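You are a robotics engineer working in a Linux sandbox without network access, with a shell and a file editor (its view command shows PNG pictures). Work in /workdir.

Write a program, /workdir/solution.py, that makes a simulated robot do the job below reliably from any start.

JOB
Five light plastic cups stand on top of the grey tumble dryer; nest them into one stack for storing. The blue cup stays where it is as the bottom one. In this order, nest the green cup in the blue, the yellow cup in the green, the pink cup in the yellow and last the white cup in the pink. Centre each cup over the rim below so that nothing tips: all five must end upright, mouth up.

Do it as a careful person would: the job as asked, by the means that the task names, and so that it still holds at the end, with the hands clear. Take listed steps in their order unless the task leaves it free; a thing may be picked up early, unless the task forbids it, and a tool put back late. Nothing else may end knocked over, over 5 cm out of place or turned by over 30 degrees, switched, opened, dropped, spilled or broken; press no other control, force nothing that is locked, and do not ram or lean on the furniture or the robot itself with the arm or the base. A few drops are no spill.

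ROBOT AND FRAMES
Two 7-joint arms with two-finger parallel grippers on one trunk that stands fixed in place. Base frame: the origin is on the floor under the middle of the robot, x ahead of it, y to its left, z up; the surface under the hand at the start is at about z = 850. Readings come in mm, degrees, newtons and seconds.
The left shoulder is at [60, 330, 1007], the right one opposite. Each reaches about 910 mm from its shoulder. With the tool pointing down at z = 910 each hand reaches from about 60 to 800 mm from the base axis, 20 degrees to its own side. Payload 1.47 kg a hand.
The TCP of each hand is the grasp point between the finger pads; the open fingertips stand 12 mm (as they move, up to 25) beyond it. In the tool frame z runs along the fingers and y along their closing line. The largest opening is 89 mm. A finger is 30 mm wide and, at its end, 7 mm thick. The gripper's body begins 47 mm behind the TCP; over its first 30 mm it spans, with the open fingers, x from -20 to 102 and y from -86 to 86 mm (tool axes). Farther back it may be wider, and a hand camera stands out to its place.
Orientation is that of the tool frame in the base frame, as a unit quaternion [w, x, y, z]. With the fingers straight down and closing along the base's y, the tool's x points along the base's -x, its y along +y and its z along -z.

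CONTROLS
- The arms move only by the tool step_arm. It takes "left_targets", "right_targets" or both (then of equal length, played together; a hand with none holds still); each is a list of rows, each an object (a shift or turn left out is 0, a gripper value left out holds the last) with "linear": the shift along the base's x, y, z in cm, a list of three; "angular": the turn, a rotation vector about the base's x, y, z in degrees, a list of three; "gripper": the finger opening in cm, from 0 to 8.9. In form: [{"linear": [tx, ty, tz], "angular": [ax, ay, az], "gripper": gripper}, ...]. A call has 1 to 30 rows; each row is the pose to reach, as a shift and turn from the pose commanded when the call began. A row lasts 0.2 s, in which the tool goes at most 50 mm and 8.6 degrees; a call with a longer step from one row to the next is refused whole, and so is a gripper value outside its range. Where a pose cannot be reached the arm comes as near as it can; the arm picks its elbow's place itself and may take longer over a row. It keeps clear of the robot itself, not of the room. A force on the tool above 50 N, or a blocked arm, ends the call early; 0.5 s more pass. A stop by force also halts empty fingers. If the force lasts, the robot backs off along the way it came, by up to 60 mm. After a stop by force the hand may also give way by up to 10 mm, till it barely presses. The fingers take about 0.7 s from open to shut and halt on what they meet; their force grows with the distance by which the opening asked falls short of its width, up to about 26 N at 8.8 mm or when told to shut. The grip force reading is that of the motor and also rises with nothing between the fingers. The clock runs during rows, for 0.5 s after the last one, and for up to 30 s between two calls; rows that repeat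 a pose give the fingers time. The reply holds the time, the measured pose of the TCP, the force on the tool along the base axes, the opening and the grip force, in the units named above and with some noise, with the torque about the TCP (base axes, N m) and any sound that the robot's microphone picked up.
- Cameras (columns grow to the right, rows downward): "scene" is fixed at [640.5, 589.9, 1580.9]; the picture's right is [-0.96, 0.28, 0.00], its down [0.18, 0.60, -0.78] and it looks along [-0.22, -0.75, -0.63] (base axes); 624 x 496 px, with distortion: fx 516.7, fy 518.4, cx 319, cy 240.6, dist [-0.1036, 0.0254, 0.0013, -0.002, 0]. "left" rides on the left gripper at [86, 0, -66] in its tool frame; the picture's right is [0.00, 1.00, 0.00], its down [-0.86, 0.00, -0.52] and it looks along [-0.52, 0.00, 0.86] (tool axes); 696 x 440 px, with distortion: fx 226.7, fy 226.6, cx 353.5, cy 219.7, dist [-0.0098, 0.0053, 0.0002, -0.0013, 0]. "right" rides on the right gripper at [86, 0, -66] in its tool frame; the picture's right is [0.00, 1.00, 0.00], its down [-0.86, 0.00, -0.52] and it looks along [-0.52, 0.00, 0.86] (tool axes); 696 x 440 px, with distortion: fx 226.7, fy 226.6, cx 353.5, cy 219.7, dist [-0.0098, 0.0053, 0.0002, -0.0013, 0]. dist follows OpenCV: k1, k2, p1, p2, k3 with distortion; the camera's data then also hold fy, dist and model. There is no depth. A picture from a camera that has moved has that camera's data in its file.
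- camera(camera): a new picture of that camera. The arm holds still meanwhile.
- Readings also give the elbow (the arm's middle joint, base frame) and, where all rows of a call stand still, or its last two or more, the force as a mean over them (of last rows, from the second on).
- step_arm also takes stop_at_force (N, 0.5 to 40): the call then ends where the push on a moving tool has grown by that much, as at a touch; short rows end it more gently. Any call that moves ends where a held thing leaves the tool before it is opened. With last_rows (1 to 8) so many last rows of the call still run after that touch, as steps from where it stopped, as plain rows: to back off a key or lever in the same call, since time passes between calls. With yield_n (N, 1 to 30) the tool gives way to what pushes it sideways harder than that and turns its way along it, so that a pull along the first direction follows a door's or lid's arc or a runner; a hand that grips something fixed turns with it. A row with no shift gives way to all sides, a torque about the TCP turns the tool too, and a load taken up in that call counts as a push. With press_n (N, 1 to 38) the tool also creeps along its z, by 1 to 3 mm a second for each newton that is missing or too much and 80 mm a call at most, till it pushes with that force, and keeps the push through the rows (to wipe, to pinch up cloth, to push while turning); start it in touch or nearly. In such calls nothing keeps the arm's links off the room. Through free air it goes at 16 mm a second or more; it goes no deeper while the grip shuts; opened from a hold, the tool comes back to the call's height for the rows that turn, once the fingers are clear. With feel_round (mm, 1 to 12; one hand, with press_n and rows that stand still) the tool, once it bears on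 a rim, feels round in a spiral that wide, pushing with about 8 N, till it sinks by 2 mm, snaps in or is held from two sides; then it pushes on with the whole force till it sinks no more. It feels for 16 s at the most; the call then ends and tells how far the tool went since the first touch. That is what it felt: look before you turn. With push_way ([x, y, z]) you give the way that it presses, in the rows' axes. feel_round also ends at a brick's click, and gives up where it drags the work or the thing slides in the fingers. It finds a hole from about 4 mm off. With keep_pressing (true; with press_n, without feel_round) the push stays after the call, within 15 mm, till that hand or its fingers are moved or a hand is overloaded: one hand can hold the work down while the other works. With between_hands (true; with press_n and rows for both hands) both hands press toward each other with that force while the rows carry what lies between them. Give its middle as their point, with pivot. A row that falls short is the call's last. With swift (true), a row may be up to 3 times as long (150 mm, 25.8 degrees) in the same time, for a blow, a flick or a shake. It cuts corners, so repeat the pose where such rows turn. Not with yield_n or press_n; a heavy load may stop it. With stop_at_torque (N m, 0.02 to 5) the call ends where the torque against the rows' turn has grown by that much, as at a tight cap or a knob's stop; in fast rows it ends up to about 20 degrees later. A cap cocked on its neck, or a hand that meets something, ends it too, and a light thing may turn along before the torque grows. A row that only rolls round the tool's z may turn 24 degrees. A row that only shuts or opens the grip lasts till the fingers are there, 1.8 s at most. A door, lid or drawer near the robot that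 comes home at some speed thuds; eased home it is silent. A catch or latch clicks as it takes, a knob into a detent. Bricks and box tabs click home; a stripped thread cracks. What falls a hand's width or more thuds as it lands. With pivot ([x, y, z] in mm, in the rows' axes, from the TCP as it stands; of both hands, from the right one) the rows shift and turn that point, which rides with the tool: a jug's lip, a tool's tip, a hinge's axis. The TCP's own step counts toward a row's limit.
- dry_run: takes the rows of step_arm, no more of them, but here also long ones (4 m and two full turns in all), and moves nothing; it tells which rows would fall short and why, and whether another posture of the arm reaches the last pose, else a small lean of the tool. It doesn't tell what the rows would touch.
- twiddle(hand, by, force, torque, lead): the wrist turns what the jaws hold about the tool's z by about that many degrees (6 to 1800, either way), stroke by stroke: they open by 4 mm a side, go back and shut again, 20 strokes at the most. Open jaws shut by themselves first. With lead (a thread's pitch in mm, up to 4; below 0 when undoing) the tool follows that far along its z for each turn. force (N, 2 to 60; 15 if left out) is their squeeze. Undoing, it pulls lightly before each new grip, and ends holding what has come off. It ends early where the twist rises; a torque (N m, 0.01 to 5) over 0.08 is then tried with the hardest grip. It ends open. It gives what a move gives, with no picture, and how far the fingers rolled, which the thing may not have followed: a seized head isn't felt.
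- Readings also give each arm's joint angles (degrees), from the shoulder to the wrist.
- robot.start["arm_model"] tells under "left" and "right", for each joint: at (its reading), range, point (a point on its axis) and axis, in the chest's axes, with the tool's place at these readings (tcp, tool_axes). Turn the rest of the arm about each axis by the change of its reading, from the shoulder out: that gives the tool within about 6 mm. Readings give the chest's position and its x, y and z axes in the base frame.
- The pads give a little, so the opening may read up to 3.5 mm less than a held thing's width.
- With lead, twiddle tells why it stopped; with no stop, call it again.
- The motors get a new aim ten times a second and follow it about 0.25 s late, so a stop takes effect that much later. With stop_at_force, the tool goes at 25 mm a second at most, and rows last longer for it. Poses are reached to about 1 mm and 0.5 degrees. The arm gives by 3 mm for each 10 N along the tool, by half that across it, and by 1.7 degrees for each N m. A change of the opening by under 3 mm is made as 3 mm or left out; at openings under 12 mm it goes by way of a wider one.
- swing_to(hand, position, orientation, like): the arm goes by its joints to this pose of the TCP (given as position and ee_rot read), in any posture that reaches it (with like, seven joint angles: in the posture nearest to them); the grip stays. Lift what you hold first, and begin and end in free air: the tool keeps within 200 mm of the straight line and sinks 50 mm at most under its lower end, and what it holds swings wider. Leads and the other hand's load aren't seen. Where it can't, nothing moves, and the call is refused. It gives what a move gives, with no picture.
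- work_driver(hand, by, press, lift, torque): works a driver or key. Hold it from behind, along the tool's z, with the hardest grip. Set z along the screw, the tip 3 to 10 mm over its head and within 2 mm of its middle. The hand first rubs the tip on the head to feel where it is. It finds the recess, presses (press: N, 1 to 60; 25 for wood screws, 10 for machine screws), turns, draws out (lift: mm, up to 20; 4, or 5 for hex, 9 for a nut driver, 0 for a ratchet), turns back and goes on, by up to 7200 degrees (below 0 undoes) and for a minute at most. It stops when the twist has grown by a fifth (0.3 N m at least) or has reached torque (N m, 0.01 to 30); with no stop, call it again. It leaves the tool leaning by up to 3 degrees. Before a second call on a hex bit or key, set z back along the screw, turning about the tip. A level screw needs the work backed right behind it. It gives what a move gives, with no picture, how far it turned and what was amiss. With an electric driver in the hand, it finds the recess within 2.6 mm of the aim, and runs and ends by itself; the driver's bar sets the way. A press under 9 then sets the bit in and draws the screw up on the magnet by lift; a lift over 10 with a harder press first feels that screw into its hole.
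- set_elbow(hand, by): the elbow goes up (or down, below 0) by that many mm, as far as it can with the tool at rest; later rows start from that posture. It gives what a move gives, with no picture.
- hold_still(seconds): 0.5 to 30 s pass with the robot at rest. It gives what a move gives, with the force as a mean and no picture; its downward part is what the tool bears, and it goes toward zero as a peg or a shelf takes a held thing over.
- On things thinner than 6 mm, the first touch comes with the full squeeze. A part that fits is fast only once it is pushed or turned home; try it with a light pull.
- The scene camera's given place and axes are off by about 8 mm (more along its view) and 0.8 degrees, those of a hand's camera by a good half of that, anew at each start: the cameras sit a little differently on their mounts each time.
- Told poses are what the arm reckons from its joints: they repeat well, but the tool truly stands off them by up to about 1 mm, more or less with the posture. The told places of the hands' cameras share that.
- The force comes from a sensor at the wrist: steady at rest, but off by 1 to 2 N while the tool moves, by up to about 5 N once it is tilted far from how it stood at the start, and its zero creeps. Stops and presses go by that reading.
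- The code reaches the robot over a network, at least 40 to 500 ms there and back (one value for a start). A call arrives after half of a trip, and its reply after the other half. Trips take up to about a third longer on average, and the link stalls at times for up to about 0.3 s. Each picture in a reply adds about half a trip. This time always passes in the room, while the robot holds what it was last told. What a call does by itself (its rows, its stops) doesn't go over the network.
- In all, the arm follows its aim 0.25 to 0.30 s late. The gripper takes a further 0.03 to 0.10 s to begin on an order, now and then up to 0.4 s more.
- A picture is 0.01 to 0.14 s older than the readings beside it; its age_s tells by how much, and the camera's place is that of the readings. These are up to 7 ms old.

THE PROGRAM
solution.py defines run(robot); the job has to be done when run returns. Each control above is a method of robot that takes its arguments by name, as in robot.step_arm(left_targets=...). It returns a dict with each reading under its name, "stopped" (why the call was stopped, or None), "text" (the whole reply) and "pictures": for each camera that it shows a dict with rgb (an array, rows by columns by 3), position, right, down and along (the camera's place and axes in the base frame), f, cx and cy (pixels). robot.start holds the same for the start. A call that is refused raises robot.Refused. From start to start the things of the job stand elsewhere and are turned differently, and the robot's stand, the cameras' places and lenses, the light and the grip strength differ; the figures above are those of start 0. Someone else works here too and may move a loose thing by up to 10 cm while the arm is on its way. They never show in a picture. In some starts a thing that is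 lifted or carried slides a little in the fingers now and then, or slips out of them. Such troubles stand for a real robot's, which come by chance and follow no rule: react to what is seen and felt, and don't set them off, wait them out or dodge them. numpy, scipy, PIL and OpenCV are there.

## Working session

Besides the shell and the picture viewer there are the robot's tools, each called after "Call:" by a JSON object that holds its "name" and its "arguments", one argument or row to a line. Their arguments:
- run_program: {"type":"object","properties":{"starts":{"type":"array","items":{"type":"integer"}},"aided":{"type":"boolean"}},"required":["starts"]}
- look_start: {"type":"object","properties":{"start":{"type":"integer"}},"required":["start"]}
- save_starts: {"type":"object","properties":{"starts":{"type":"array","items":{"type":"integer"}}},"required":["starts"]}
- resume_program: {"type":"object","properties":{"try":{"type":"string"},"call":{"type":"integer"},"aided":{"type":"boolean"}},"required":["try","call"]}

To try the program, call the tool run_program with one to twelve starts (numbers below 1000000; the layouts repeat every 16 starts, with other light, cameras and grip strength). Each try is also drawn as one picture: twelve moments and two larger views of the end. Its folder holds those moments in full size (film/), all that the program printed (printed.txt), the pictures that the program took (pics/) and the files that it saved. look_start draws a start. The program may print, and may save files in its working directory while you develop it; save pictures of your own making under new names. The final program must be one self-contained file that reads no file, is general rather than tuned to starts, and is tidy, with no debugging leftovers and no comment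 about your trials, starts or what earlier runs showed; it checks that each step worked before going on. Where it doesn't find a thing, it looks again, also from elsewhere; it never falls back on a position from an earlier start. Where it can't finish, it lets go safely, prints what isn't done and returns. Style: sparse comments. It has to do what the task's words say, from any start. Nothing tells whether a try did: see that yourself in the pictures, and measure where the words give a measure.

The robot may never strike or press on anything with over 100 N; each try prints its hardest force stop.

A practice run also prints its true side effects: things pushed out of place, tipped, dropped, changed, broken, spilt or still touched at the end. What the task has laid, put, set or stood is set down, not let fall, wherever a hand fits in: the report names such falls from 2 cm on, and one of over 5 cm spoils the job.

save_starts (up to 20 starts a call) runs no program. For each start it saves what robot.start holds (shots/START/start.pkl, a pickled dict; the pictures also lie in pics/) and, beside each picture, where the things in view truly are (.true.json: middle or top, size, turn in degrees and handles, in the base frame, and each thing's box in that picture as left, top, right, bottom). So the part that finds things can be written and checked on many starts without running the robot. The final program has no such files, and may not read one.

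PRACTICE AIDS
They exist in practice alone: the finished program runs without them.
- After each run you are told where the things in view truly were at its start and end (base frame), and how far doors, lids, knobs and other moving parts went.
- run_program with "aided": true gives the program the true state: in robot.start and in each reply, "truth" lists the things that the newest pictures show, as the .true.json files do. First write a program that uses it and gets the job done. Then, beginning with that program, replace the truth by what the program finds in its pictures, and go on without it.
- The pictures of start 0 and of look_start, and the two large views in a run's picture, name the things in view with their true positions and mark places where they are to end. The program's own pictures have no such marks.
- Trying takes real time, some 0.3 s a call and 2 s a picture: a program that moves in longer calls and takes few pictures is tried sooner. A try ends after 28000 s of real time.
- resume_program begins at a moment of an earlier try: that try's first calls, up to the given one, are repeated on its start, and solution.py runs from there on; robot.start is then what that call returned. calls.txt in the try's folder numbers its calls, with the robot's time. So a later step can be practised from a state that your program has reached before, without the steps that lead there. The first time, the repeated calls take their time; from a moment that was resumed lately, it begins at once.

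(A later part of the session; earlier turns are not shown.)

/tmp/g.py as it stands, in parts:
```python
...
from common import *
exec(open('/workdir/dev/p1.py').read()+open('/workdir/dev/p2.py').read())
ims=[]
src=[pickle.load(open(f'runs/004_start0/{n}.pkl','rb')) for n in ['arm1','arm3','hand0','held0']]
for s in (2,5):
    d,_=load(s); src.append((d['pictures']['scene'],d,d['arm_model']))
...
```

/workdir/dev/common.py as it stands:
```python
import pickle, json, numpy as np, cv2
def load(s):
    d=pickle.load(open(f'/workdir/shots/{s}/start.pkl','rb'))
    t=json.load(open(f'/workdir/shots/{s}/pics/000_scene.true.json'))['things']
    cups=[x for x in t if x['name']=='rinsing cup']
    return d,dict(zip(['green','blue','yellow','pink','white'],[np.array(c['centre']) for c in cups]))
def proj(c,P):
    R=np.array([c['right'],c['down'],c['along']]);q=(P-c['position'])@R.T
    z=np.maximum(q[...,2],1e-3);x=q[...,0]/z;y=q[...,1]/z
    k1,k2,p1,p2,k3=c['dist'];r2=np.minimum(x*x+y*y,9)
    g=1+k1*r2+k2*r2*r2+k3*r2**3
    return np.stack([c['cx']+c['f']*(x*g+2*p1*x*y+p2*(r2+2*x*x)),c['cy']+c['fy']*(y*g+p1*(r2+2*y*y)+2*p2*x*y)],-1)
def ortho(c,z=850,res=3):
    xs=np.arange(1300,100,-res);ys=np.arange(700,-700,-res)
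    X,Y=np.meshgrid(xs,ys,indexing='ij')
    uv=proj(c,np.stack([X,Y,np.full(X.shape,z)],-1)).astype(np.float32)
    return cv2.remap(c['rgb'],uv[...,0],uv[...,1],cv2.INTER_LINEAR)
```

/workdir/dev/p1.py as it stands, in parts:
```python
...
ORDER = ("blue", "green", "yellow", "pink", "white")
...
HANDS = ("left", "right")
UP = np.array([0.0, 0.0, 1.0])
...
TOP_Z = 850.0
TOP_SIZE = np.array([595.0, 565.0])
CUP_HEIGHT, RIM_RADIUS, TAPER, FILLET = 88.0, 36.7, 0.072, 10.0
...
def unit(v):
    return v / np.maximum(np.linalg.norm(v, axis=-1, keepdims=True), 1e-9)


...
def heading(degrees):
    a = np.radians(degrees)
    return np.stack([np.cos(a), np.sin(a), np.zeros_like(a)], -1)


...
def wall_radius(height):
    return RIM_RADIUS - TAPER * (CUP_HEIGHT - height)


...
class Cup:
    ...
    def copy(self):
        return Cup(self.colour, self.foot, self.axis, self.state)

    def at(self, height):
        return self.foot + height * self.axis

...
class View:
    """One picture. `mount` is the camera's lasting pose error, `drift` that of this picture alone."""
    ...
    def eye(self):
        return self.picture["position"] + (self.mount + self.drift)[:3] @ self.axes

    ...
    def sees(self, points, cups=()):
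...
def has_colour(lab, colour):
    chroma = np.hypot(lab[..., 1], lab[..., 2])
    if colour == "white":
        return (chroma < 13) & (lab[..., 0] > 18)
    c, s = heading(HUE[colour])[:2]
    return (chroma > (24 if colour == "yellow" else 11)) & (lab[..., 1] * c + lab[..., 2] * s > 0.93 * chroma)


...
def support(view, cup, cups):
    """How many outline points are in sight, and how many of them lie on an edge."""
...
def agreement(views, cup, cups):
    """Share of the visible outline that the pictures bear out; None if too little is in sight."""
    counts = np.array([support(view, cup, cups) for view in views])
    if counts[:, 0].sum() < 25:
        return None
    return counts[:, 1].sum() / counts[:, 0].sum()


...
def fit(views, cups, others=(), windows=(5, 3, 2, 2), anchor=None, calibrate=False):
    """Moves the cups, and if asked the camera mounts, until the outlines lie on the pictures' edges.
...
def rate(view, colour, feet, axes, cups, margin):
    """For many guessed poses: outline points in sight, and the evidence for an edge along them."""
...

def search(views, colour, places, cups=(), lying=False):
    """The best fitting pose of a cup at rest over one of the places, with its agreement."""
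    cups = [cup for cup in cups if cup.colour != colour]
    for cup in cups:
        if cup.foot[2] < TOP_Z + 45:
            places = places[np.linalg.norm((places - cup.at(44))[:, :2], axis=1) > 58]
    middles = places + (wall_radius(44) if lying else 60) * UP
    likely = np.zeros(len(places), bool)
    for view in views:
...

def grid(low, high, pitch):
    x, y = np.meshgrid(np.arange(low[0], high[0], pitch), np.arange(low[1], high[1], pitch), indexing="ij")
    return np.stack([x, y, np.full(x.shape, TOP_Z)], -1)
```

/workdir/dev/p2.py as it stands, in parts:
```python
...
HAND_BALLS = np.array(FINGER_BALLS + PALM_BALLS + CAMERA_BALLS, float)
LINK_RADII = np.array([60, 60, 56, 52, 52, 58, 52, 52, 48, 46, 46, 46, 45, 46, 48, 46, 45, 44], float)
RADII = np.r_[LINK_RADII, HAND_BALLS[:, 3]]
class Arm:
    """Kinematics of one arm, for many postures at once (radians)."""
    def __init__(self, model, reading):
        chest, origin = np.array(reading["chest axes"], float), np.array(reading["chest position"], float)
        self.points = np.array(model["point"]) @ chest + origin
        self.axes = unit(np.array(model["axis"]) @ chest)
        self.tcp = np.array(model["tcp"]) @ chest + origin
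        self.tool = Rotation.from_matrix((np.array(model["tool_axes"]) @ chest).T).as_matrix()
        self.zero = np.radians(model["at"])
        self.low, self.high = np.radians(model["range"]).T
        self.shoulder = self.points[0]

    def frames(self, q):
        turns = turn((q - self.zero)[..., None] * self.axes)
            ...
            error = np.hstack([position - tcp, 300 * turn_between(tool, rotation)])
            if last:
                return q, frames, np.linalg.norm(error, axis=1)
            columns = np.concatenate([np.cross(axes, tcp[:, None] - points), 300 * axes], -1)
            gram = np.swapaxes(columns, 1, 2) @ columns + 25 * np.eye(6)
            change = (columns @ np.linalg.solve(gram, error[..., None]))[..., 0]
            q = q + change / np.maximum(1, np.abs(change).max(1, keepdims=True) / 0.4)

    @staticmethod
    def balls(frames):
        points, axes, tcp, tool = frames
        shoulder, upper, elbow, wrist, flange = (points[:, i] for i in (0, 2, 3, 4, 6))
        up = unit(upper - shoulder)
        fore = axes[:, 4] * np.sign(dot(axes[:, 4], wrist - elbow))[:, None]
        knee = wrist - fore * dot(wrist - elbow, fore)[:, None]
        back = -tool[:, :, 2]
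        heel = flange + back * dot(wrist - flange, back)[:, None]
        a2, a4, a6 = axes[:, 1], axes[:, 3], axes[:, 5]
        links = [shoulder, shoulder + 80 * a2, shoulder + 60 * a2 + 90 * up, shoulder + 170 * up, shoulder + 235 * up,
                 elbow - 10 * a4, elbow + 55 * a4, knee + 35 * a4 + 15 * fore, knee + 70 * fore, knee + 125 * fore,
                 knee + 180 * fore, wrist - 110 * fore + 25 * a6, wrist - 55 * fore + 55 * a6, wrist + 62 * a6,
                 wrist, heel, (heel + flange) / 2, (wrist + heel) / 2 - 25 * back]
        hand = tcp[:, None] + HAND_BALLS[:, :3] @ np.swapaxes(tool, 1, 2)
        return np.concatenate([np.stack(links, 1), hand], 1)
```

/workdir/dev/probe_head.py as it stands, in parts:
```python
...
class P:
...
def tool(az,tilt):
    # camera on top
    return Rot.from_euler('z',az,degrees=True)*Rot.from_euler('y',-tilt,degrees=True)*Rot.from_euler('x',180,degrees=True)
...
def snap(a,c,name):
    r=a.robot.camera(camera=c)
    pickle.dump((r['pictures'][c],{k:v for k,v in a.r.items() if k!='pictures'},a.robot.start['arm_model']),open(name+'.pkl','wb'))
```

View /tmp/v.png

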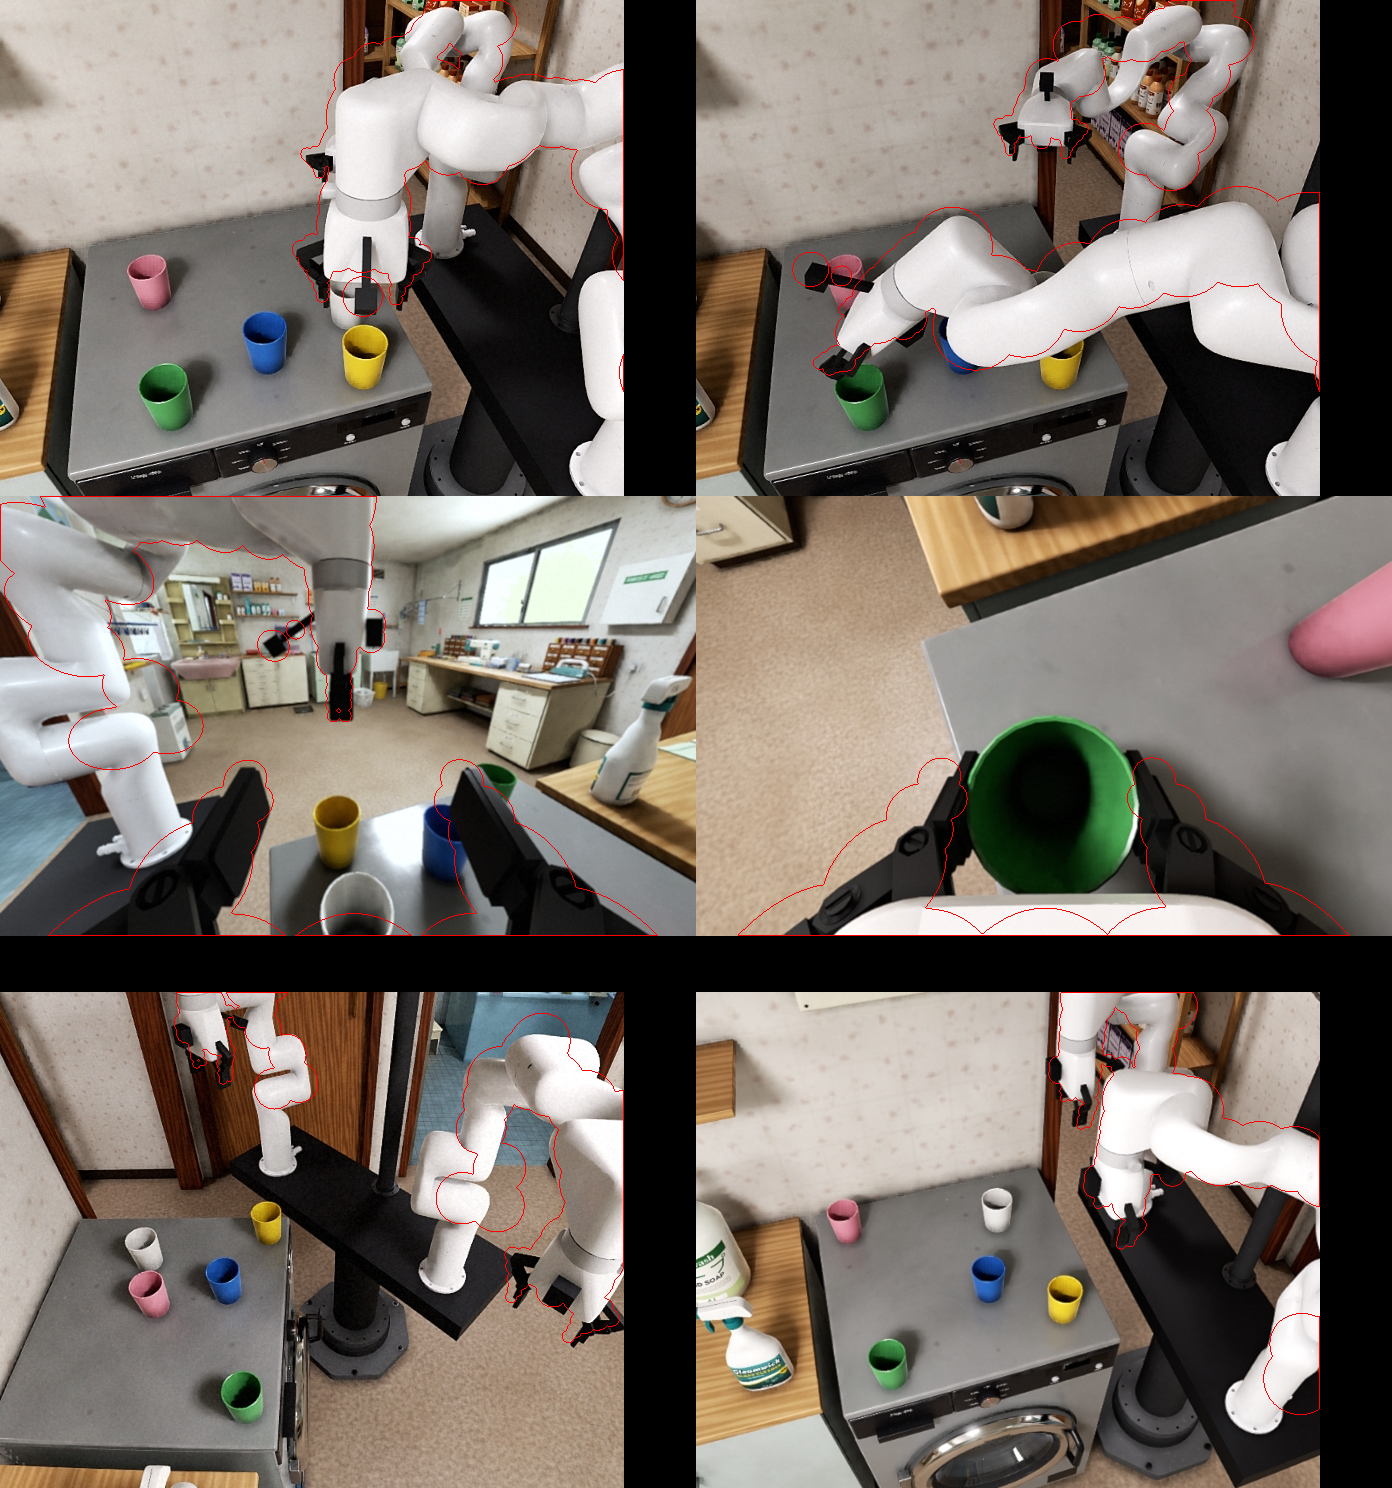

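```bash
cd /workdir; cat dev/probe_head.py > solution.py; cat >> solution.py <<'E'
def run(robot):
    a=P(robot); m=a.move
    m('right',[300,-200,1330],tool(180,0))
    m('right',[330,-150,1330],tool(260,0))
    m('right',[330,-150,1330],Rot.from_euler('x',45,degrees=True)*tool(260,0))
    m('left',[400,330,1150],tool(-90,0));m('left',[400,330,1150],tool(0,0))
    i=0
    for p,R in (([420,330,1050],tool(0,0)),([620,200,1080],tool(-15,30)),([750,50,1060],tool(-22,60)),([620,0,1060],tool(-70,45))):
        m('left',p,R); snap(a,'scene',f's{i}'); snap(a,'right',f'r{i}'); i+=1
    for by in (-60,-60):
        a.r=robot.set_elbow(hand='left',by=by); print(a.r['left_joint angles'],a.r['left_elbow'],a.r['text'][-200:]); snap(a,'scene',f's{i}'); snap(a,'right',f'r{i}'); i+=1
E
```

```text
(no output)
```

Call:
{"name": "run_program", "arguments": {
  "starts": [8]
}}

```text
start 8: the program ran to its end; ended at 28 s after 23 calls; force stops 0; side effects: none; picture: runs/005_start8/film.png
truly, at the start (base frame, mm): rinsing cup middle [540.0, 246.0, 894.0], turned -4.0 degrees; rinsing cup middle [629.0, -5.0, 894.0], turned -136.0 degrees; rinsing cup middle [388.0, 4.0, 894.0], turned -123.0 degrees; rinsing cup middle [883.0, -26.0, 894.0], turned -153.0 degrees; rinsing cup middle [532.0, -161.0, 894.0], turned 156.0 degrees
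truly, at the end (base frame, mm): rinsing cup middle [540.0, 246.0, 894.0], turned -4.0 degrees; rinsing cup middle [629.0, -5.0, 894.0], turned -136.0 degrees; rinsing cup middle [388.0, 4.0, 894.0], turned -123.0 degrees; rinsing cup middle [883.0, -26.0, 894.0], turned -153.0 degrees; rinsing cup middle [532.0, -161.0, 894.0], turned 156.0 degrees; tumble dryer program dial middle [474.0, 254.0, 776.0], turned to -0.0 degrees (shut 0.0, open 315.0); tumble dryer power button middle [370.0, 139.0, 760.0], slid to -0.0 (shut 0.0, open 2.0); tumble dryer water tank middle [662.0, 325.0, 768.0], slid to 0.0 (shut 0.0, open 200.0); tumble dryer start button middle [296.0, 65.0, 760.0], slid to -0.0 (shut 0.0, open 2.0)
truly, parts that move: tumble dryer program dial turns from 0 (shut) to 315 (open) degrees: -0 at the start, -0 to -0 on the way, -0 at the end; tumble dryer power button slides from 0 (shut) to 2 (open) mm: -0 at the start, -0 to -0 on the way, -0 at the end; tumble dryer water tank slides from 0 (shut) to 200 (open) mm: 0 at the start, 0 to 0 on the way, 0 at the end; tumble dryer start button slides from 0 (shut) to 2 (open) mm: -0 at the start, -0 to -0 on the way, -0 at the end; spray bottle trigger turns from 0 (shut) to 20 (open) degrees: -0 at the start, -0 to -0 on the way, -0 at the end
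right [ 300. -200. 1330.] None -> 1.6 [299.4, -200.2, 1330.2] [0.3, -0.1, 0.2] 88.7 0.0  [54.3, -16.0, -16.2, 66.6, -5.6, 128.5, -144.9]
right [ 330. -150. 1330.] None -> 4.7 [328.8, -151.8, 1330.0] [-0.1, 0.1, 0.2] 88.7 0.0  [172.2, -43.1, -32.7, 47.6, -67.4, 156.5, -175.3]
right [ 330. -150. 1330.] None -> 6.8 [328.7, -151.8, 1330.1] [1.4, 0.5, 1.0] 88.7 0.2  [160.1, -81.1, -7.3, 93.7, -62.8, 123.3, -155.6]
left [ 400.  330. 1150.] None -> 9.8 [400.2, 329.5, 1149.6] [0.0, -0.2, -0.1] 88.7 0.1  [30.2, -26.3, -21.2, 109.8, -9.2, 95.2, -79.6]
left [ 400.  330. 1150.] None -> 12.9 [400.1, 329.8, 1149.9] [0.1, 0.2, 0.0] 88.7 0.1  [11.1, -24.4, -7.8, 110.1, -3.4, 94.2, 3.7]
left [ 420.  330. 1050.] None -> 14.2 [420.0, 330.6, 1050.2] [0.1, 0.1, 0.1] 88.7 0.0  [12.5, -23.5, -10.3, 125.8, -4.3, 77.6, 4.0]
left [ 620.  200. 1080.] None -> 17.6 [620.0, 201.0, 1080.3] [0.1, 0.2, -0.1] 88.7 0.1  [18.7, -2.9, -5.9, 113.1, 1.1, 39.9, -3.1]
left [ 750.   50. 1060.] None -> 20.1 [749.7, 49.8, 1060.1] [0.0, 0.1, -0.3] 88.7 0.1  [23.8, 24.3, -1.5, 100.9, 3.0, -5.0, -2.2]
left [ 620.    0. 1060.] None -> 23.5 [620.4, 0.0, 1059.9] [0.0, 0.2, 0.0] 88.7 0.1  [-35.3, 27.3, 69.2, 102.7, 9.4, 33.4, -52.5]
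[-42.4, 48.9, 86.4, 101.3, -31.5, 37.5, -26.1] [260.1, 441.8, 1196.9] joint angles: [160.0, -81.1, -7.4, 93.7, -62.7, 123.3, -155.7]
right_elbow: [327.1, -419.9, 1104.0]
chest position: [-0.1, -0.2, 1006.9]
chest axes: [[1.0, 0.0, 0.0], [0.0, 1.0, 0.0], [0.0, 0.0, 1.0]]
[-41.2, 66.1, 97.3, 98.9, -56.0, 48.8, -13.2] [293.9, 465.2, 1132.0] joint angles: [160.0, -81.1, -7.4, 93.7, -62.7, 123.3, -155.7]
right_elbow: [327.1, -419.9, 1104.0]
chest position: [-0.1, -0.2, 1006.9]
chest axes: [[1.0, 0.0, 0.0], [0.0, 1.0, 0.0], [0.0, 0.0, 1.0]]
```

```bash
cd /workdir; python3 - <<'E'
s=open('dev/p2.py').read()
a=s.index('        a2, a4, a6 =');b=s.index('        hand = tcp[:, None]')
s=s[:a]+'''        a2, a4, a6 = (self.outward * axes[:, i] for i in (1, 3, 5))
        links = [shoulder, shoulder - 85 * a2, shoulder - 70 * a2 + 85 * up, shoulder + 170 * up, shoulder + 235 * up,
                 elbow, elbow + 70 * a4, (elbow + knee) / 2 + 68 * a4, knee + 35 * a4 + 15 * fore, knee + 65 * fore,
                 knee + 120 * fore, knee + 175 * fore, wrist - 110 * fore + 28 * a6, wrist - 55 * fore + 58 * a6,
                 wrist + 62 * a6, wrist, heel, (heel + flange) / 2, (wrist + heel) / 2 - 15 * back]
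'''+s[b:]
s=s.replace("    @staticmethod\n    def balls(frames)","    def balls(self, frames)")
s=s.replace("        self.shoulder = self.points[0]\n","        self.shoulder = self.points[0]\n        self.outward = np.sign(self.shoulder[1])\n")
s=s.replace("[60, 60, 56, 52, 52, 58, 52, 52, 48, 46, 46, 46, 45, 46, 48, 46, 45, 44]","[58, 58, 56, 52, 52, 54, 50, 50, 50, 48, 46, 46, 45, 45, 45, 46, 45, 43, 43]")
open('dev/p2.py','w').write(s)
s=open('/tmp/g.py').read()
s=s.replace("runs/004_start0/{n}.pkl','rb')) for n in ['arm1','arm3','hand0','held0']]","runs/{n}.pkl','rb')) for n in ['005_start8/s0','005_start8/s1','005_start8/s2','005_start8/s3','005_start8/s5','004_start0/arm3']]").replace("for s in (2,5):","for s in ():")
open('/tmp/g.py','w').write(s)
E
python3 /tmp/g.py
```

```text
(no output)
```

View /tmp/v.png

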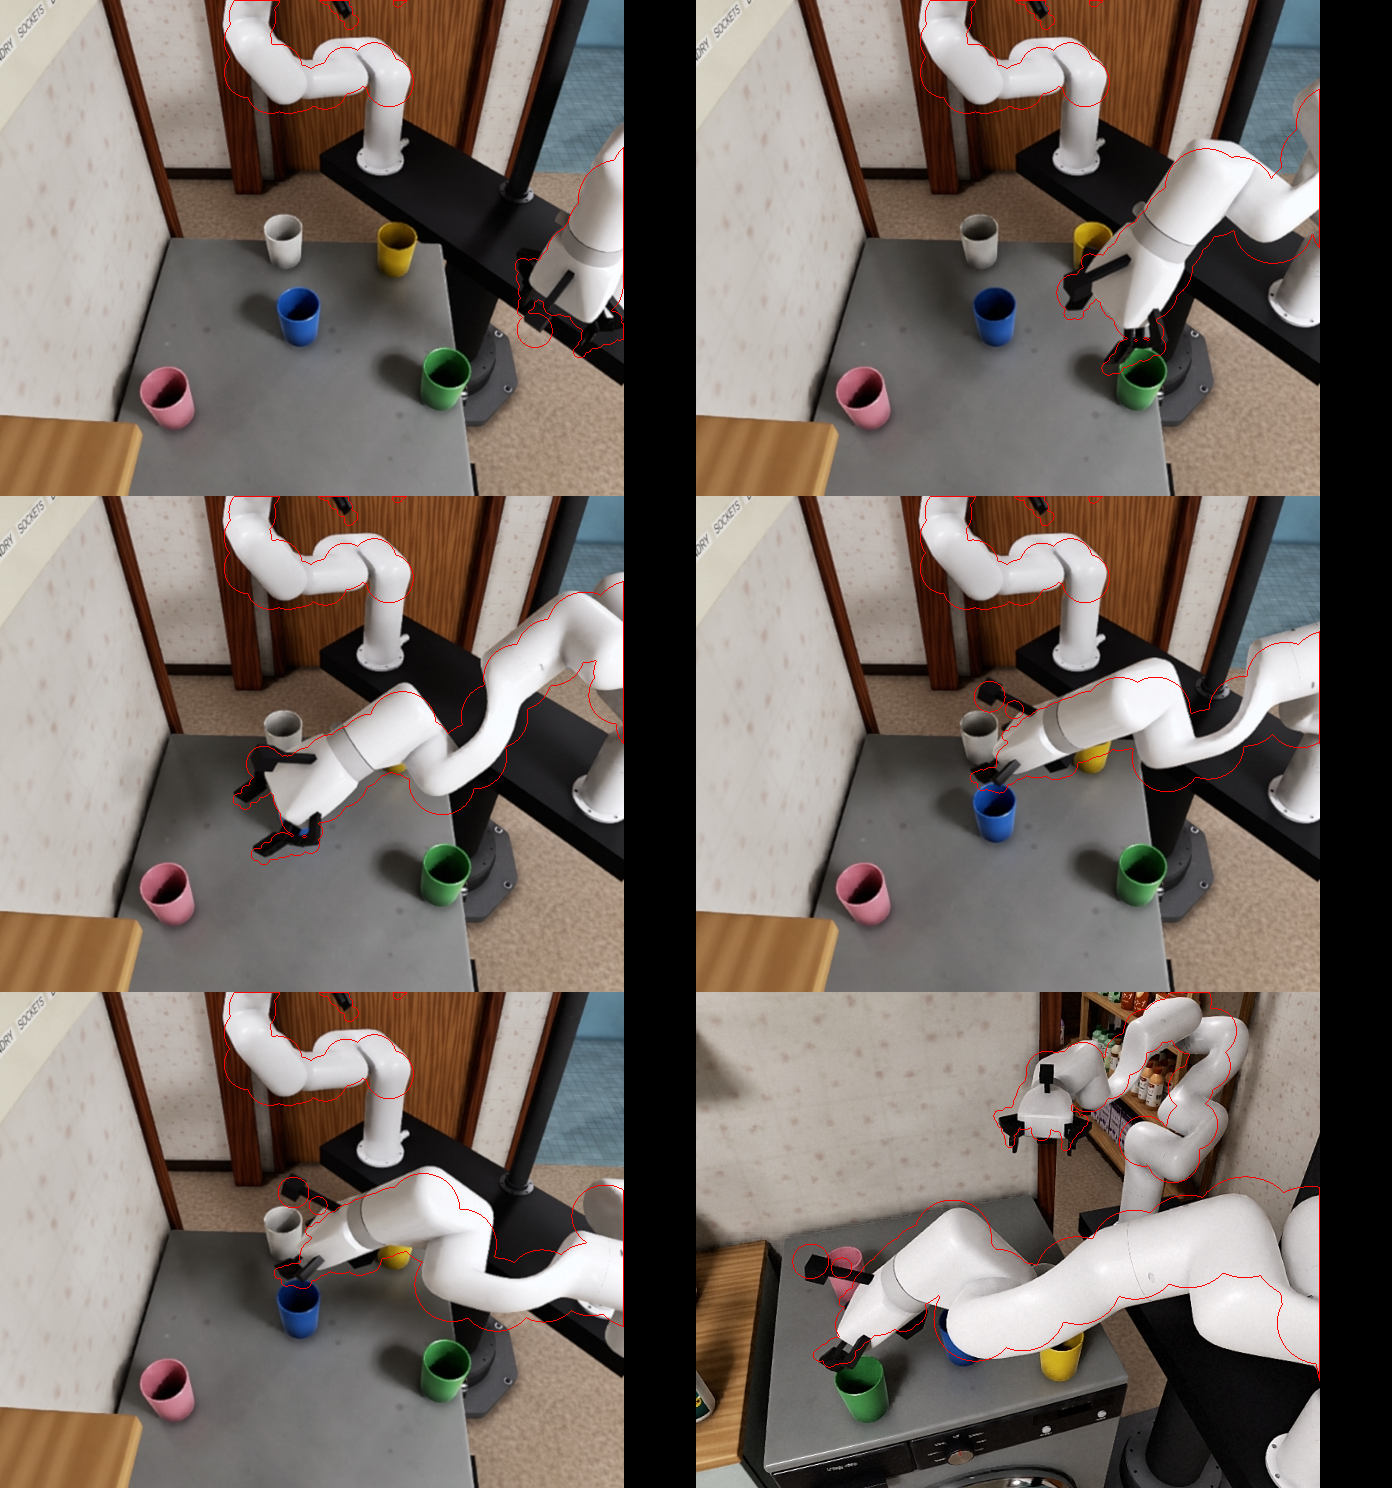

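```bash
cd /workdir; python3 - <<'E'
s=open('dev/p2.py').read()
a=s.index('        links = [');b=s.index('        hand = tcp[:, None]')
s=s[:a]+'''        links = [shoulder, shoulder - 95 * a2, shoulder - 85 * a2 + 95 * up, shoulder + 160 * up, shoulder + 230 * up,
                 elbow, elbow + 72 * a4, elbow + 75 * a4 + 85 * fore, (elbow + knee) / 2 + 38 * a4 + 90 * fore,
                 knee + 85 * fore, knee + 135 * fore, knee + 185 * fore, wrist - 110 * fore + 32 * a6,
                 wrist - 55 * fore + 60 * a6, wrist + 62 * a6, wrist, heel, (heel + flange) / 2,
                 (wrist + heel) / 2 - 15 * back]
'''+s[b:]
s=s.replace("[58, 58, 56, 52, 52, 54, 50, 50, 50, 48, 46, 46, 45, 45, 45, 46, 45, 43, 43]","[58, 58, 56, 54, 52, 54, 50, 50, 48, 48, 46, 44, 42, 42, 44, 46, 45, 43, 43]")
open('dev/p2.py','w').write(s)
s=open('/tmp/g.py').read()
s=s.replace("['005_start8/s0','005_start8/s1','005_start8/s2','005_start8/s3','005_start8/s5','004_start0/arm3']","['005_start8/r0','005_start8/r1','005_start8/r2','005_start8/r4','004_start0/arm4','004_start0/held3']")
open('/tmp/g.py','w').write(s)
E
python3 /tmp/g.py
```

```text
(no output)
```

View /tmp/v.png

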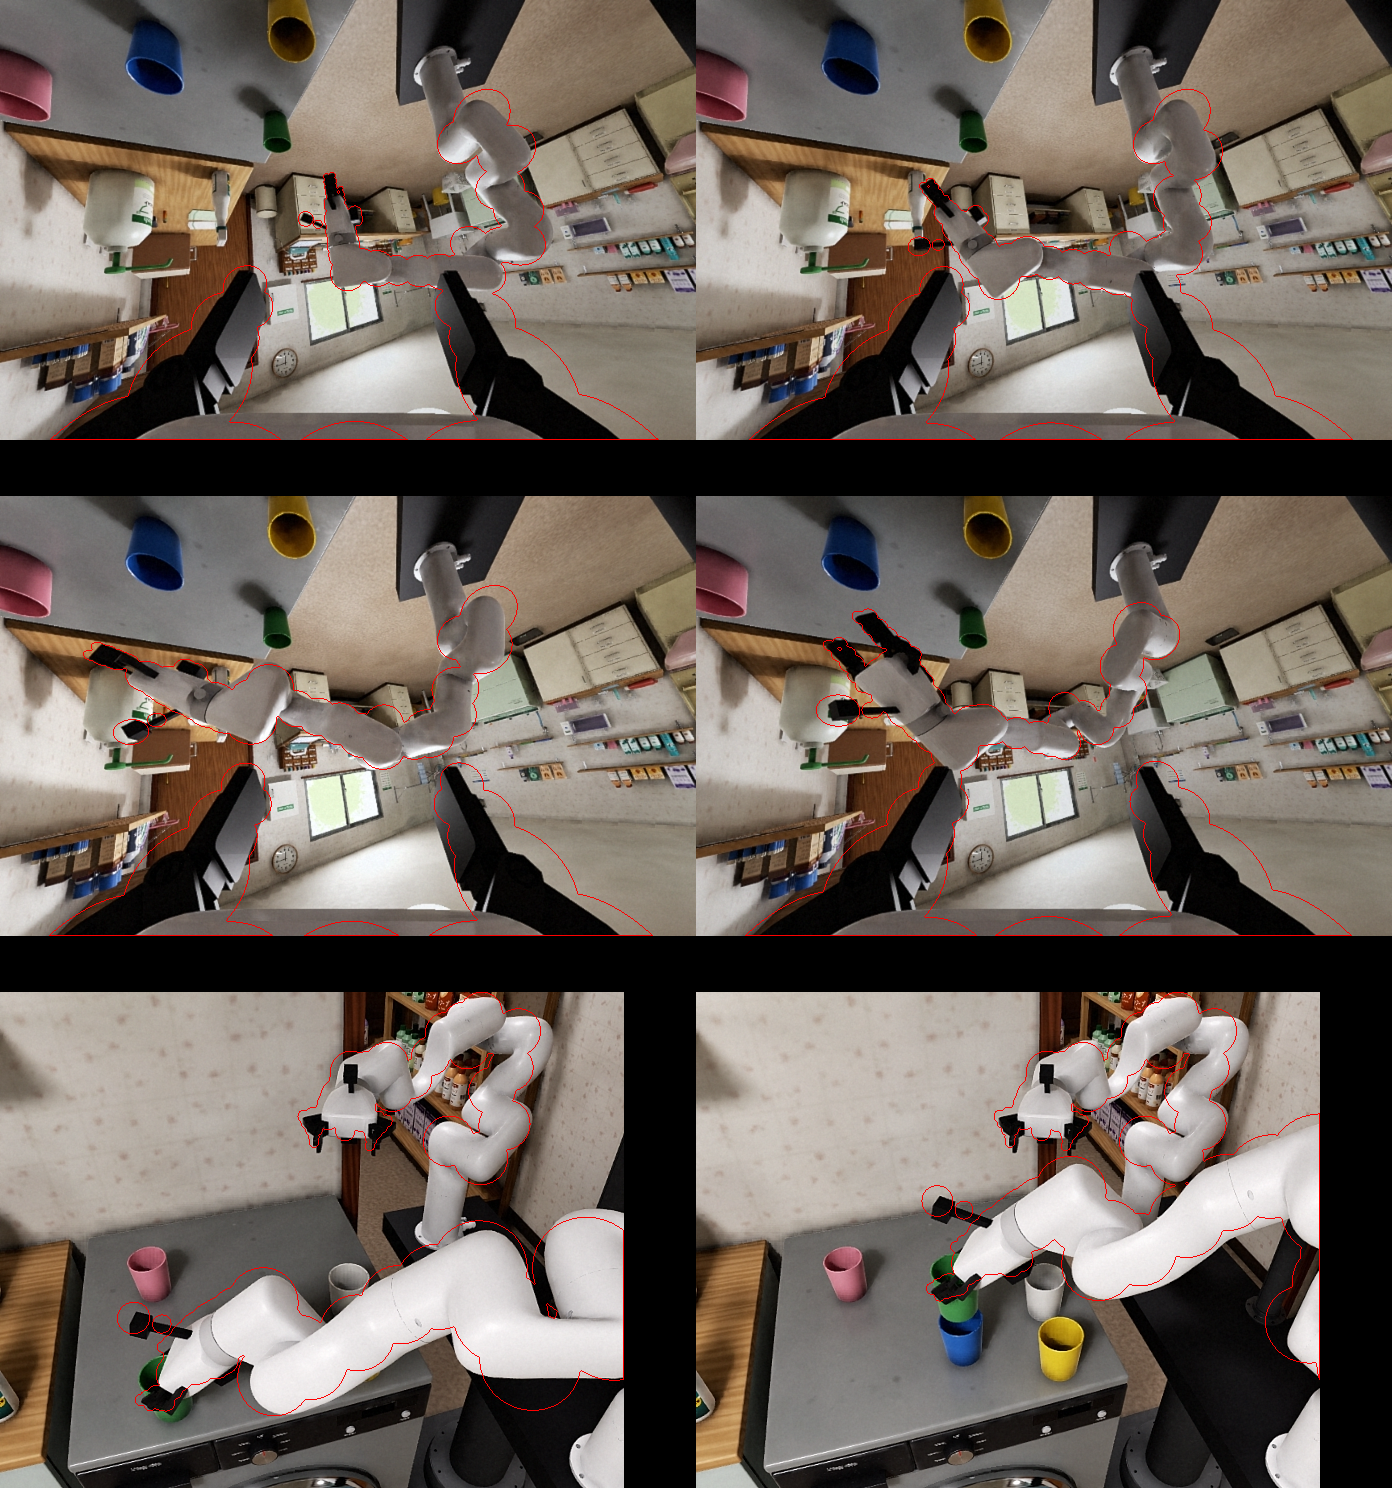

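```bash
cd /workdir; python3 - <<'E'
s=open('dev/p2.py').read()
s=s.replace("elbow + 75 * a4 + 85 * fore, (elbow + knee) / 2 + 38 * a4 + 90 * fore","elbow + 75 * a4 + 50 * fore, (elbow + knee) / 2 + 42 * a4 + 65 * fore")
open('dev/p2.py','w').write(s)
s=open('dev/p1.py').read()
a=s.index('def search(');b=s.index('def grid(')
s=s[:a]+'''def guesses(views, colour, places, cups=(), lying=False, margin=4.0, count=3):
    """The likeliest poses of a cup at rest over the given places."""
    for cup in cups:
        if cup.foot[2] < TOP_Z + 45:
            places = places[np.linalg.norm((places - cup.at(44))[:, :2], axis=1) > 58]
    middles = places + (wall_radius(44) if lying else 60) * UP
    likely = np.zeros(len(places), bool)
    for view in views:
        for shift in np.vstack([np.zeros(3), 22 * heading(np.arange(0, 360, 90))]):
            lab, inside = view.colours(middles + shift)
            likely |= inside & has_colour(lab, colour)
    places, middles = places[likely], middles[likely]
    if lying:
        ways = unit(heading(np.arange(0, 360, 20)) + TAPER * UP)
        axes = np.tile(ways, (len(places), 1))
        feet = np.repeat(middles, len(ways), axis=0) - 44 * axes
    else:
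        feet, axes = places, np.tile(UP, (len(places), 1))
    score = np.zeros(len(feet))
    for k in range(0, len(feet), 3000):
        part = slice(k, k + 3000)
        seen, evidence = np.sum([rate(view, colour, feet[part], axes[part], cups, margin) for view in views], axis=0)
        score[part] = evidence / (seen + 6)
    found = []
    while len(found) < count and len(score) and score.max() > 0.1:
        k = np.argmax(score)
        found.append(Cup(colour, feet[k], axes[k], "lying" if lying else "standing"))
        score[np.linalg.norm(feet - feet[k], axis=1) < 20] = 0
    return found


def best_of(views, candidates, cups):
    """Fits each candidate and returns the one that the pictures bear out best, with that share."""
    best, best_share = None, 0.0
    drifts = [view.drift.copy() for view in views]
    for cup in candidates:
        fit(views, [cup], cups, (8, 5, 3, 2))
        seen, borne = np.sum([support(view, cup, cups) for view in views], axis=0)
        for view, drift in zip(views, drifts):
            view.drift = drift.copy()
        if borne / (seen + 12) > best_share:
            best, best_share = cup, borne / (seen + 12)
    return best, best_share


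'''+s[b:]+'''
class Room:
    """The dryer top as a rectangle, with the wall and the counter that stand along two of its sides."""

    def __init__(self, views, cups):
        pitch, band = 5.0, 30.0
        centre = np.mean([cup.foot for cup in cups], axis=0)
        places = grid(centre - 700, centre + 700, pitch)
        near = np.min([np.linalg.norm(places - cup.foot, axis=-1) for cup in cups], axis=0) < 85
        votes, counts, colours = np.zeros((2,) + places.shape[:2]), 0, 0
        for view in views:
            lab = view.colours(places)[0]
            seen = view.sees(places, cups)
            if np.sum(seen & near) < 100:
                continue
            lab = lab - np.median(lab[seen & near], axis=0) * [0, 1, 1]
            light = lab[..., 0] / np.percentile(lab[seen & near][:, 0], 65)
            chroma = np.hypot(lab[..., 1], lab[..., 2])
            votes[0] += seen * np.where((chroma < 6) & (light > 0.55) & (light < 1.25), 1, -1)
            colours = colours + seen[..., None] * np.stack([light, chroma], -1)
            counts = counts + seen
        grey = (votes[0] / np.maximum(counts, 1)).astype(np.float32)
        colours = colours / np.maximum(counts, 1)[..., None]

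        middle, best = (np.array(grey.shape[::-1]) - 1) / 2, -np.inf
        inner, edge, outer = (tuple(2 * np.round((TOP_SIZE[::-1] / 2 + k * band) / pitch).astype(int) + 1) for k in (-2, 0, 1))
        for angle in np.arange(0, 180, 1.5):
            turned = cv2.warpAffine(grey, cv2.getRotationMatrix2D(tuple(middle), -angle, 1), grey.shape[::-1])
            sums = [cv2.boxFilter(turned, -1, size, normalize=False, borderType=cv2.BORDER_CONSTANT) for size in (inner, edge, outer)]
            score = 2 * sums[1] - 0.7 * sums[0] - sums[2]
            if score.max() > best:
                best, self.angle = score.max(), angle
                cell = np.array(np.unravel_index(np.argmax(score), score.shape)) - middle[::-1]
                self.centre = places.mean((0, 1)) + pitch * cell @ self.ways[:2]
        self.sharpen(views, cups)

        def beyond(side):
            strip = self.side(side, np.linspace(40, 130, 8)[:, None])
            i, j = np.round((strip - places[0, 0])[..., :2] / pitch).astype(int).clip(0, len(places) - 1).reshape(-1, 2).T
            known = counts[i, j] > 0
            return np.median(colours[i, j][known], axis=0) if known.any() else np.array([1.0, 15.0])

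        # The wall is the palest neighbour and the wooden counter, beside it, the most coloured.
        light, chroma = np.array([beyond(side) for side in range(4)]).T
        self.wall = int(np.argmax(20 * light - chroma - 100 * self.faces_robot))
        self.counter = max((self.wall + 1) % 4, (self.wall + 3) % 4, key=lambda k: chroma[k] - 100 * self.faces_robot[k])

    @property
    def ways(self):
        return heading(self.angle + 90.0 * np.arange(4))

    @property
    def faces_robot(self):
        return -self.ways @ self.centre > np.tile(TOP_SIZE, 2) / 2 - 30

    def side(self, k, outside):
        along = np.linspace(-0.46, 0.46, 40)[:, None] * TOP_SIZE[(k + 1) % 2] * self.ways[(k + 1) % 4]
        return self.centre + along + (TOP_SIZE[k % 2] / 2 + np.asarray(outside))[..., None] * self.ways[k]

    def sharpen(self, views, cups):
        for window in (24, 12, 8):
            steps, rows, misses = np.arange(-window - 3, window + 3.1, 1.0), [], []
            for k in range(4):
                for view in views:
                    points = self.side(k, steps[:, None])
                    lab = view.colours(points)[0]
                    change = np.linalg.norm((lab[6:] - lab[:-6]) * [1, 2, 2], axis=-1)
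                    # The first change of colour on the way out is the edge of the top.
                    first = np.argmax(change > 0.5 * change.max(0), axis=0)
                    ok = view.sees(points[[0, -1]], cups).all(0) & (change.max(0) > 8) & (first > 0)
                    lever = np.cross(points[0] - self.centre, self.ways[k])[:, 2:] / 300
                    rows.append(np.hstack([np.tile(self.ways[k][:2], (len(lever), 1)), lever])[ok])
                    misses.append(steps[first + 6][ok])
            rows, misses, step = np.vstack(rows), np.concatenate(misses), np.zeros(3)
            for _ in range(6):
                trust = 1 / (1 + ((misses - rows @ step) / (window / 3)) ** 2)
                step = np.linalg.solve(rows.T @ (rows * trust[:, None]) + np.eye(3), rows.T @ (trust * misses))
            self.centre = self.centre + [step[0], step[1], 0]
            self.angle += np.degrees(step[2] / 300)

    def past(self, points, k):
        """How far points lie beyond side k of the top."""
        return (points - self.centre) @ self.ways[k % 4] - TOP_SIZE[k % 2] / 2

    def inside(self, points):
        return -np.max([self.past(points, k) for k in range(4)], axis=0)

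    def places(self, pitch):
        places = grid(self.centre - 430, self.centre + 430, pitch).reshape(-1, 3)
        return places[self.inside(places) > 0]

    def distance(self, points):
        """To the top, to the wall with its door frame, and to the space where things stand on the counter."""
        def corner(a, b):
            return np.hypot(np.maximum(a, 0), np.maximum(b, 0)) + np.minimum(np.maximum(a, b), 0)

        wall = corner(-self.past(points, self.wall), self.past(points, self.counter + 2) - 100)
        things = corner(65 - self.past(points, self.counter), self.past(points, self.wall + 2) + 40)
        return np.minimum(np.minimum(wall, things), points[..., 2] - TOP_Z)

'''
open('dev/p1.py','w').write(s)
E
cat > dev/t_start.py <<'E'
import sys,time; sys.path.insert(0,'/workdir/dev')
from common import *
exec(open('/workdir/dev/p1.py').read()+open('/workdir/dev/p2.py').read())
np.set_printoptions(precision=1,suppress=True,linewidth=200)
ims=[]
for s in map(int,sys.argv[1:]):
    t0=time.time()
    r,t=load(s);M=r['arm_model']
    A=[Arm(M[h],r) for h in HANDS]
    B=np.vstack([a.balls(a.frames(np.radians([r[h+'_joint angles']])))[0] for a,h in zip(A,HANDS)]);Rr=np.r_[RADII,RADII]
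    V=[]
    for n,p in r['pictures'].items():
        k=np.linalg.norm(B-p['position'],axis=1)>Rr+8
        V.append(View(n,p,np.zeros(6),B[k],Rr[k]))
    pl=grid((250,-520),(1050,520),8).reshape(-1,3)
    cups=[]
    for c in ORDER[:4]:
        cups+=guesses(V,c,pl,margin=10,count=1)
    fit(V,cups,windows=(14,10,7,5,3,2),calibrate=True)
    t1=time.time()
    room=Room(V,cups)
    t2=time.time()
    w,sh=best_of(V,guesses(V,'white',room.places(5),cups),cups); cups.append(w)
    fit(V,cups,windows=(3,2,2),calibrate=True)
    print(s,*[(c.foot-t[c.colour])[:2] for c in cups],np.array([agreement(V,c,cups) or 0 for c in cups])*10,round(sh,2),'room',room.centre[:2],round(room.angle,1),room.wall,room.counter,np.diff([t0,t1,t2,time.time()]))
    im=ortho(r['pictures']['scene'],res=4)[...,::-1].copy()
    for k in range(4):
        for P in room.side(k,0.): cv2.circle(im,(int((700-P[1])/4),int((1300-P[0])/4)),1,(0,0,255) if k==room.wall else (255,0,0) if k==room.counter else (0,255,0),-1)
    ims.append(im)
if len(ims)==16: cv2.imwrite('/tmp/v.png',np.vstack([np.hstack(ims[i:i+4]) for i in (0,4,8,12)]))
E
python3 dev/t_start.py $(seq 0 15)
```

```text
0 [1.5 2.8] [1.  2.5] [1.6 2.7] [0.7 2.1] [1.7 3.4] [8.7 9.4 9.  9.4 9.4] 0.88 room [ 609.4 -154.2] -0.1 3 0 [0.6 0.4 1.7]
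1 [-3.9 -2.4] [-4.1 -2.9] [-2.8 -1.3] [-4.8 -3.5] [-3.7 -1. ] [ 9.8  9.5 10.   9.5  9.7] 0.92 room [800.2 -42.6] 89.8 3 0 [0.5 0.4 1.6]
2 [2.  0.3] [0.5 2.9] [ 1.9 -2.1] [3.  0.4] [4.2 1.4] [9.8 9.6 9.8 9.2 9.5] 0.87 room [687.3 -31.1] 45.7 3 0 [0.4 0.4 1.6]
3 [-1.9  0.7] [-1.4 -0.9] [-0.7  1.3] [-2.4  0.1] [-1.  2.] [9.6 9.6 9.9 9.9 9.7] 0.92 room [679.7 -29.7] 44.7 3 0 [0.4 0.4 1.6]
4 [-0.5  1.5] [-0.5  1.9] [-0.5  1.8] [-0.2  0.6] [-0.1  1. ] [8.7 9.2 9.1 9.4 9.2] 0.86 room [ 657.6 -105.3] 0.3 3 0 [0.4 0.5 1.7]
5 [3.8 2.1] [3.7 2.2] [3.5 1.8] [3.3 2.5] [3.9 2.1] [8.9 9.5 9.5 9.9 9.5] 0.91 room [ 612.8 -154. ] 0.0 3 0 [0.5 0.4 1.6]
6 [-5.7  3.8] [-4.6  4.4] [-6.2  4.3] [-6.2  3.3] [-7.3  3.9] [9.4 9.6 9.6 9.9 8.4] 0.78 room [790.1 -36. ] 89.7 3 0 [0.4 0.4 1.7]
7 [-1.5  0.4] [-0.8 -0.5] [-0.6  1.3] [-1.4 -2.2] [-3.3  1.1] [9.7 9.8 9.7 8.6 8.4] 0.79 room [681.7 -31.7] 44.6 3 0 [0.4 0.4 1.8]
8 [0.9 1.1] [ 1.8 -0.1] [ 2.5 -0.5] [-0.2  1.1] [1.2 1.4] [9.6 9.3 9.8 9.8 9.5] 0.9 room [681.4  40.6] 45.1 3 0 [0.4 0.5 1.5]
9 [-0.2  2.8] [-0.6  3.1] [-0.3  1.7] [-1.2  3. ] [0.2 2.8] [9.  8.9 9.  9.4 9.6] 0.91 room [ 659.5 -152. ] 0.1 3 0 [0.4 0.4 1.6]
10 [2.1 1.7] [1.9 1.6] [3.1 1.3] [0.8 1. ] [2.  1.1] [8.7 8.7 9.2 9.4 8.3] 0.78 room [ 711.6 -156.2] -0.1 3 0 [0.3 0.5 1.6]
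11 [2.4 0.7] [1.9 0. ] [3.3 0.7] [ 1.1 -0.1] [2.  1.4] [8.9 9.2 9.1 9.5 9.4] 0.83 room [ 613.  -156.6] -0.2 3 0 [0.4 0.4 1.7]
12 [-4.2  1.8] [-2.9  1. ] [-2.   2.6] [-4.7  0.2] [-4.4  3.2] [ 9.4  8.9 10.   9.7  9.3] 0.88 room [676.9 -27.6] 45.0 3 0 [0.4 0.4 1.6]
13 [0.9 0.6] [1.2 0. ] [1.7 0.8] [0.8 0.9] [0.7 1.6] [ 9.3  9.3  9.9 10.   9.2] 0.85 room [ 805.2 -136.7] 90.0 3 0 [0.4 0.4 1.7]
14 [ 0.2 -0.7] [ 0.1 -3. ] [ 1.2 -0.2] [-1.4 -1.5] [-0.9  0.4] [9.6 9.2 9.8 9.3 8.9] 0.84 room [ 751.9 -121.8] 134.8 2 3 [0.4 0.5 1.6]
15 [-4.9  2.9] [-5.  1.] [-4.   2.4] [-5.8  2.6] [-5.2  3.8] [9.3 9.3 9.8 9.9 9.2] 0.88 room [746.8 -30. ] 44.9 3 0 [0.5 0.5 1.6]
```

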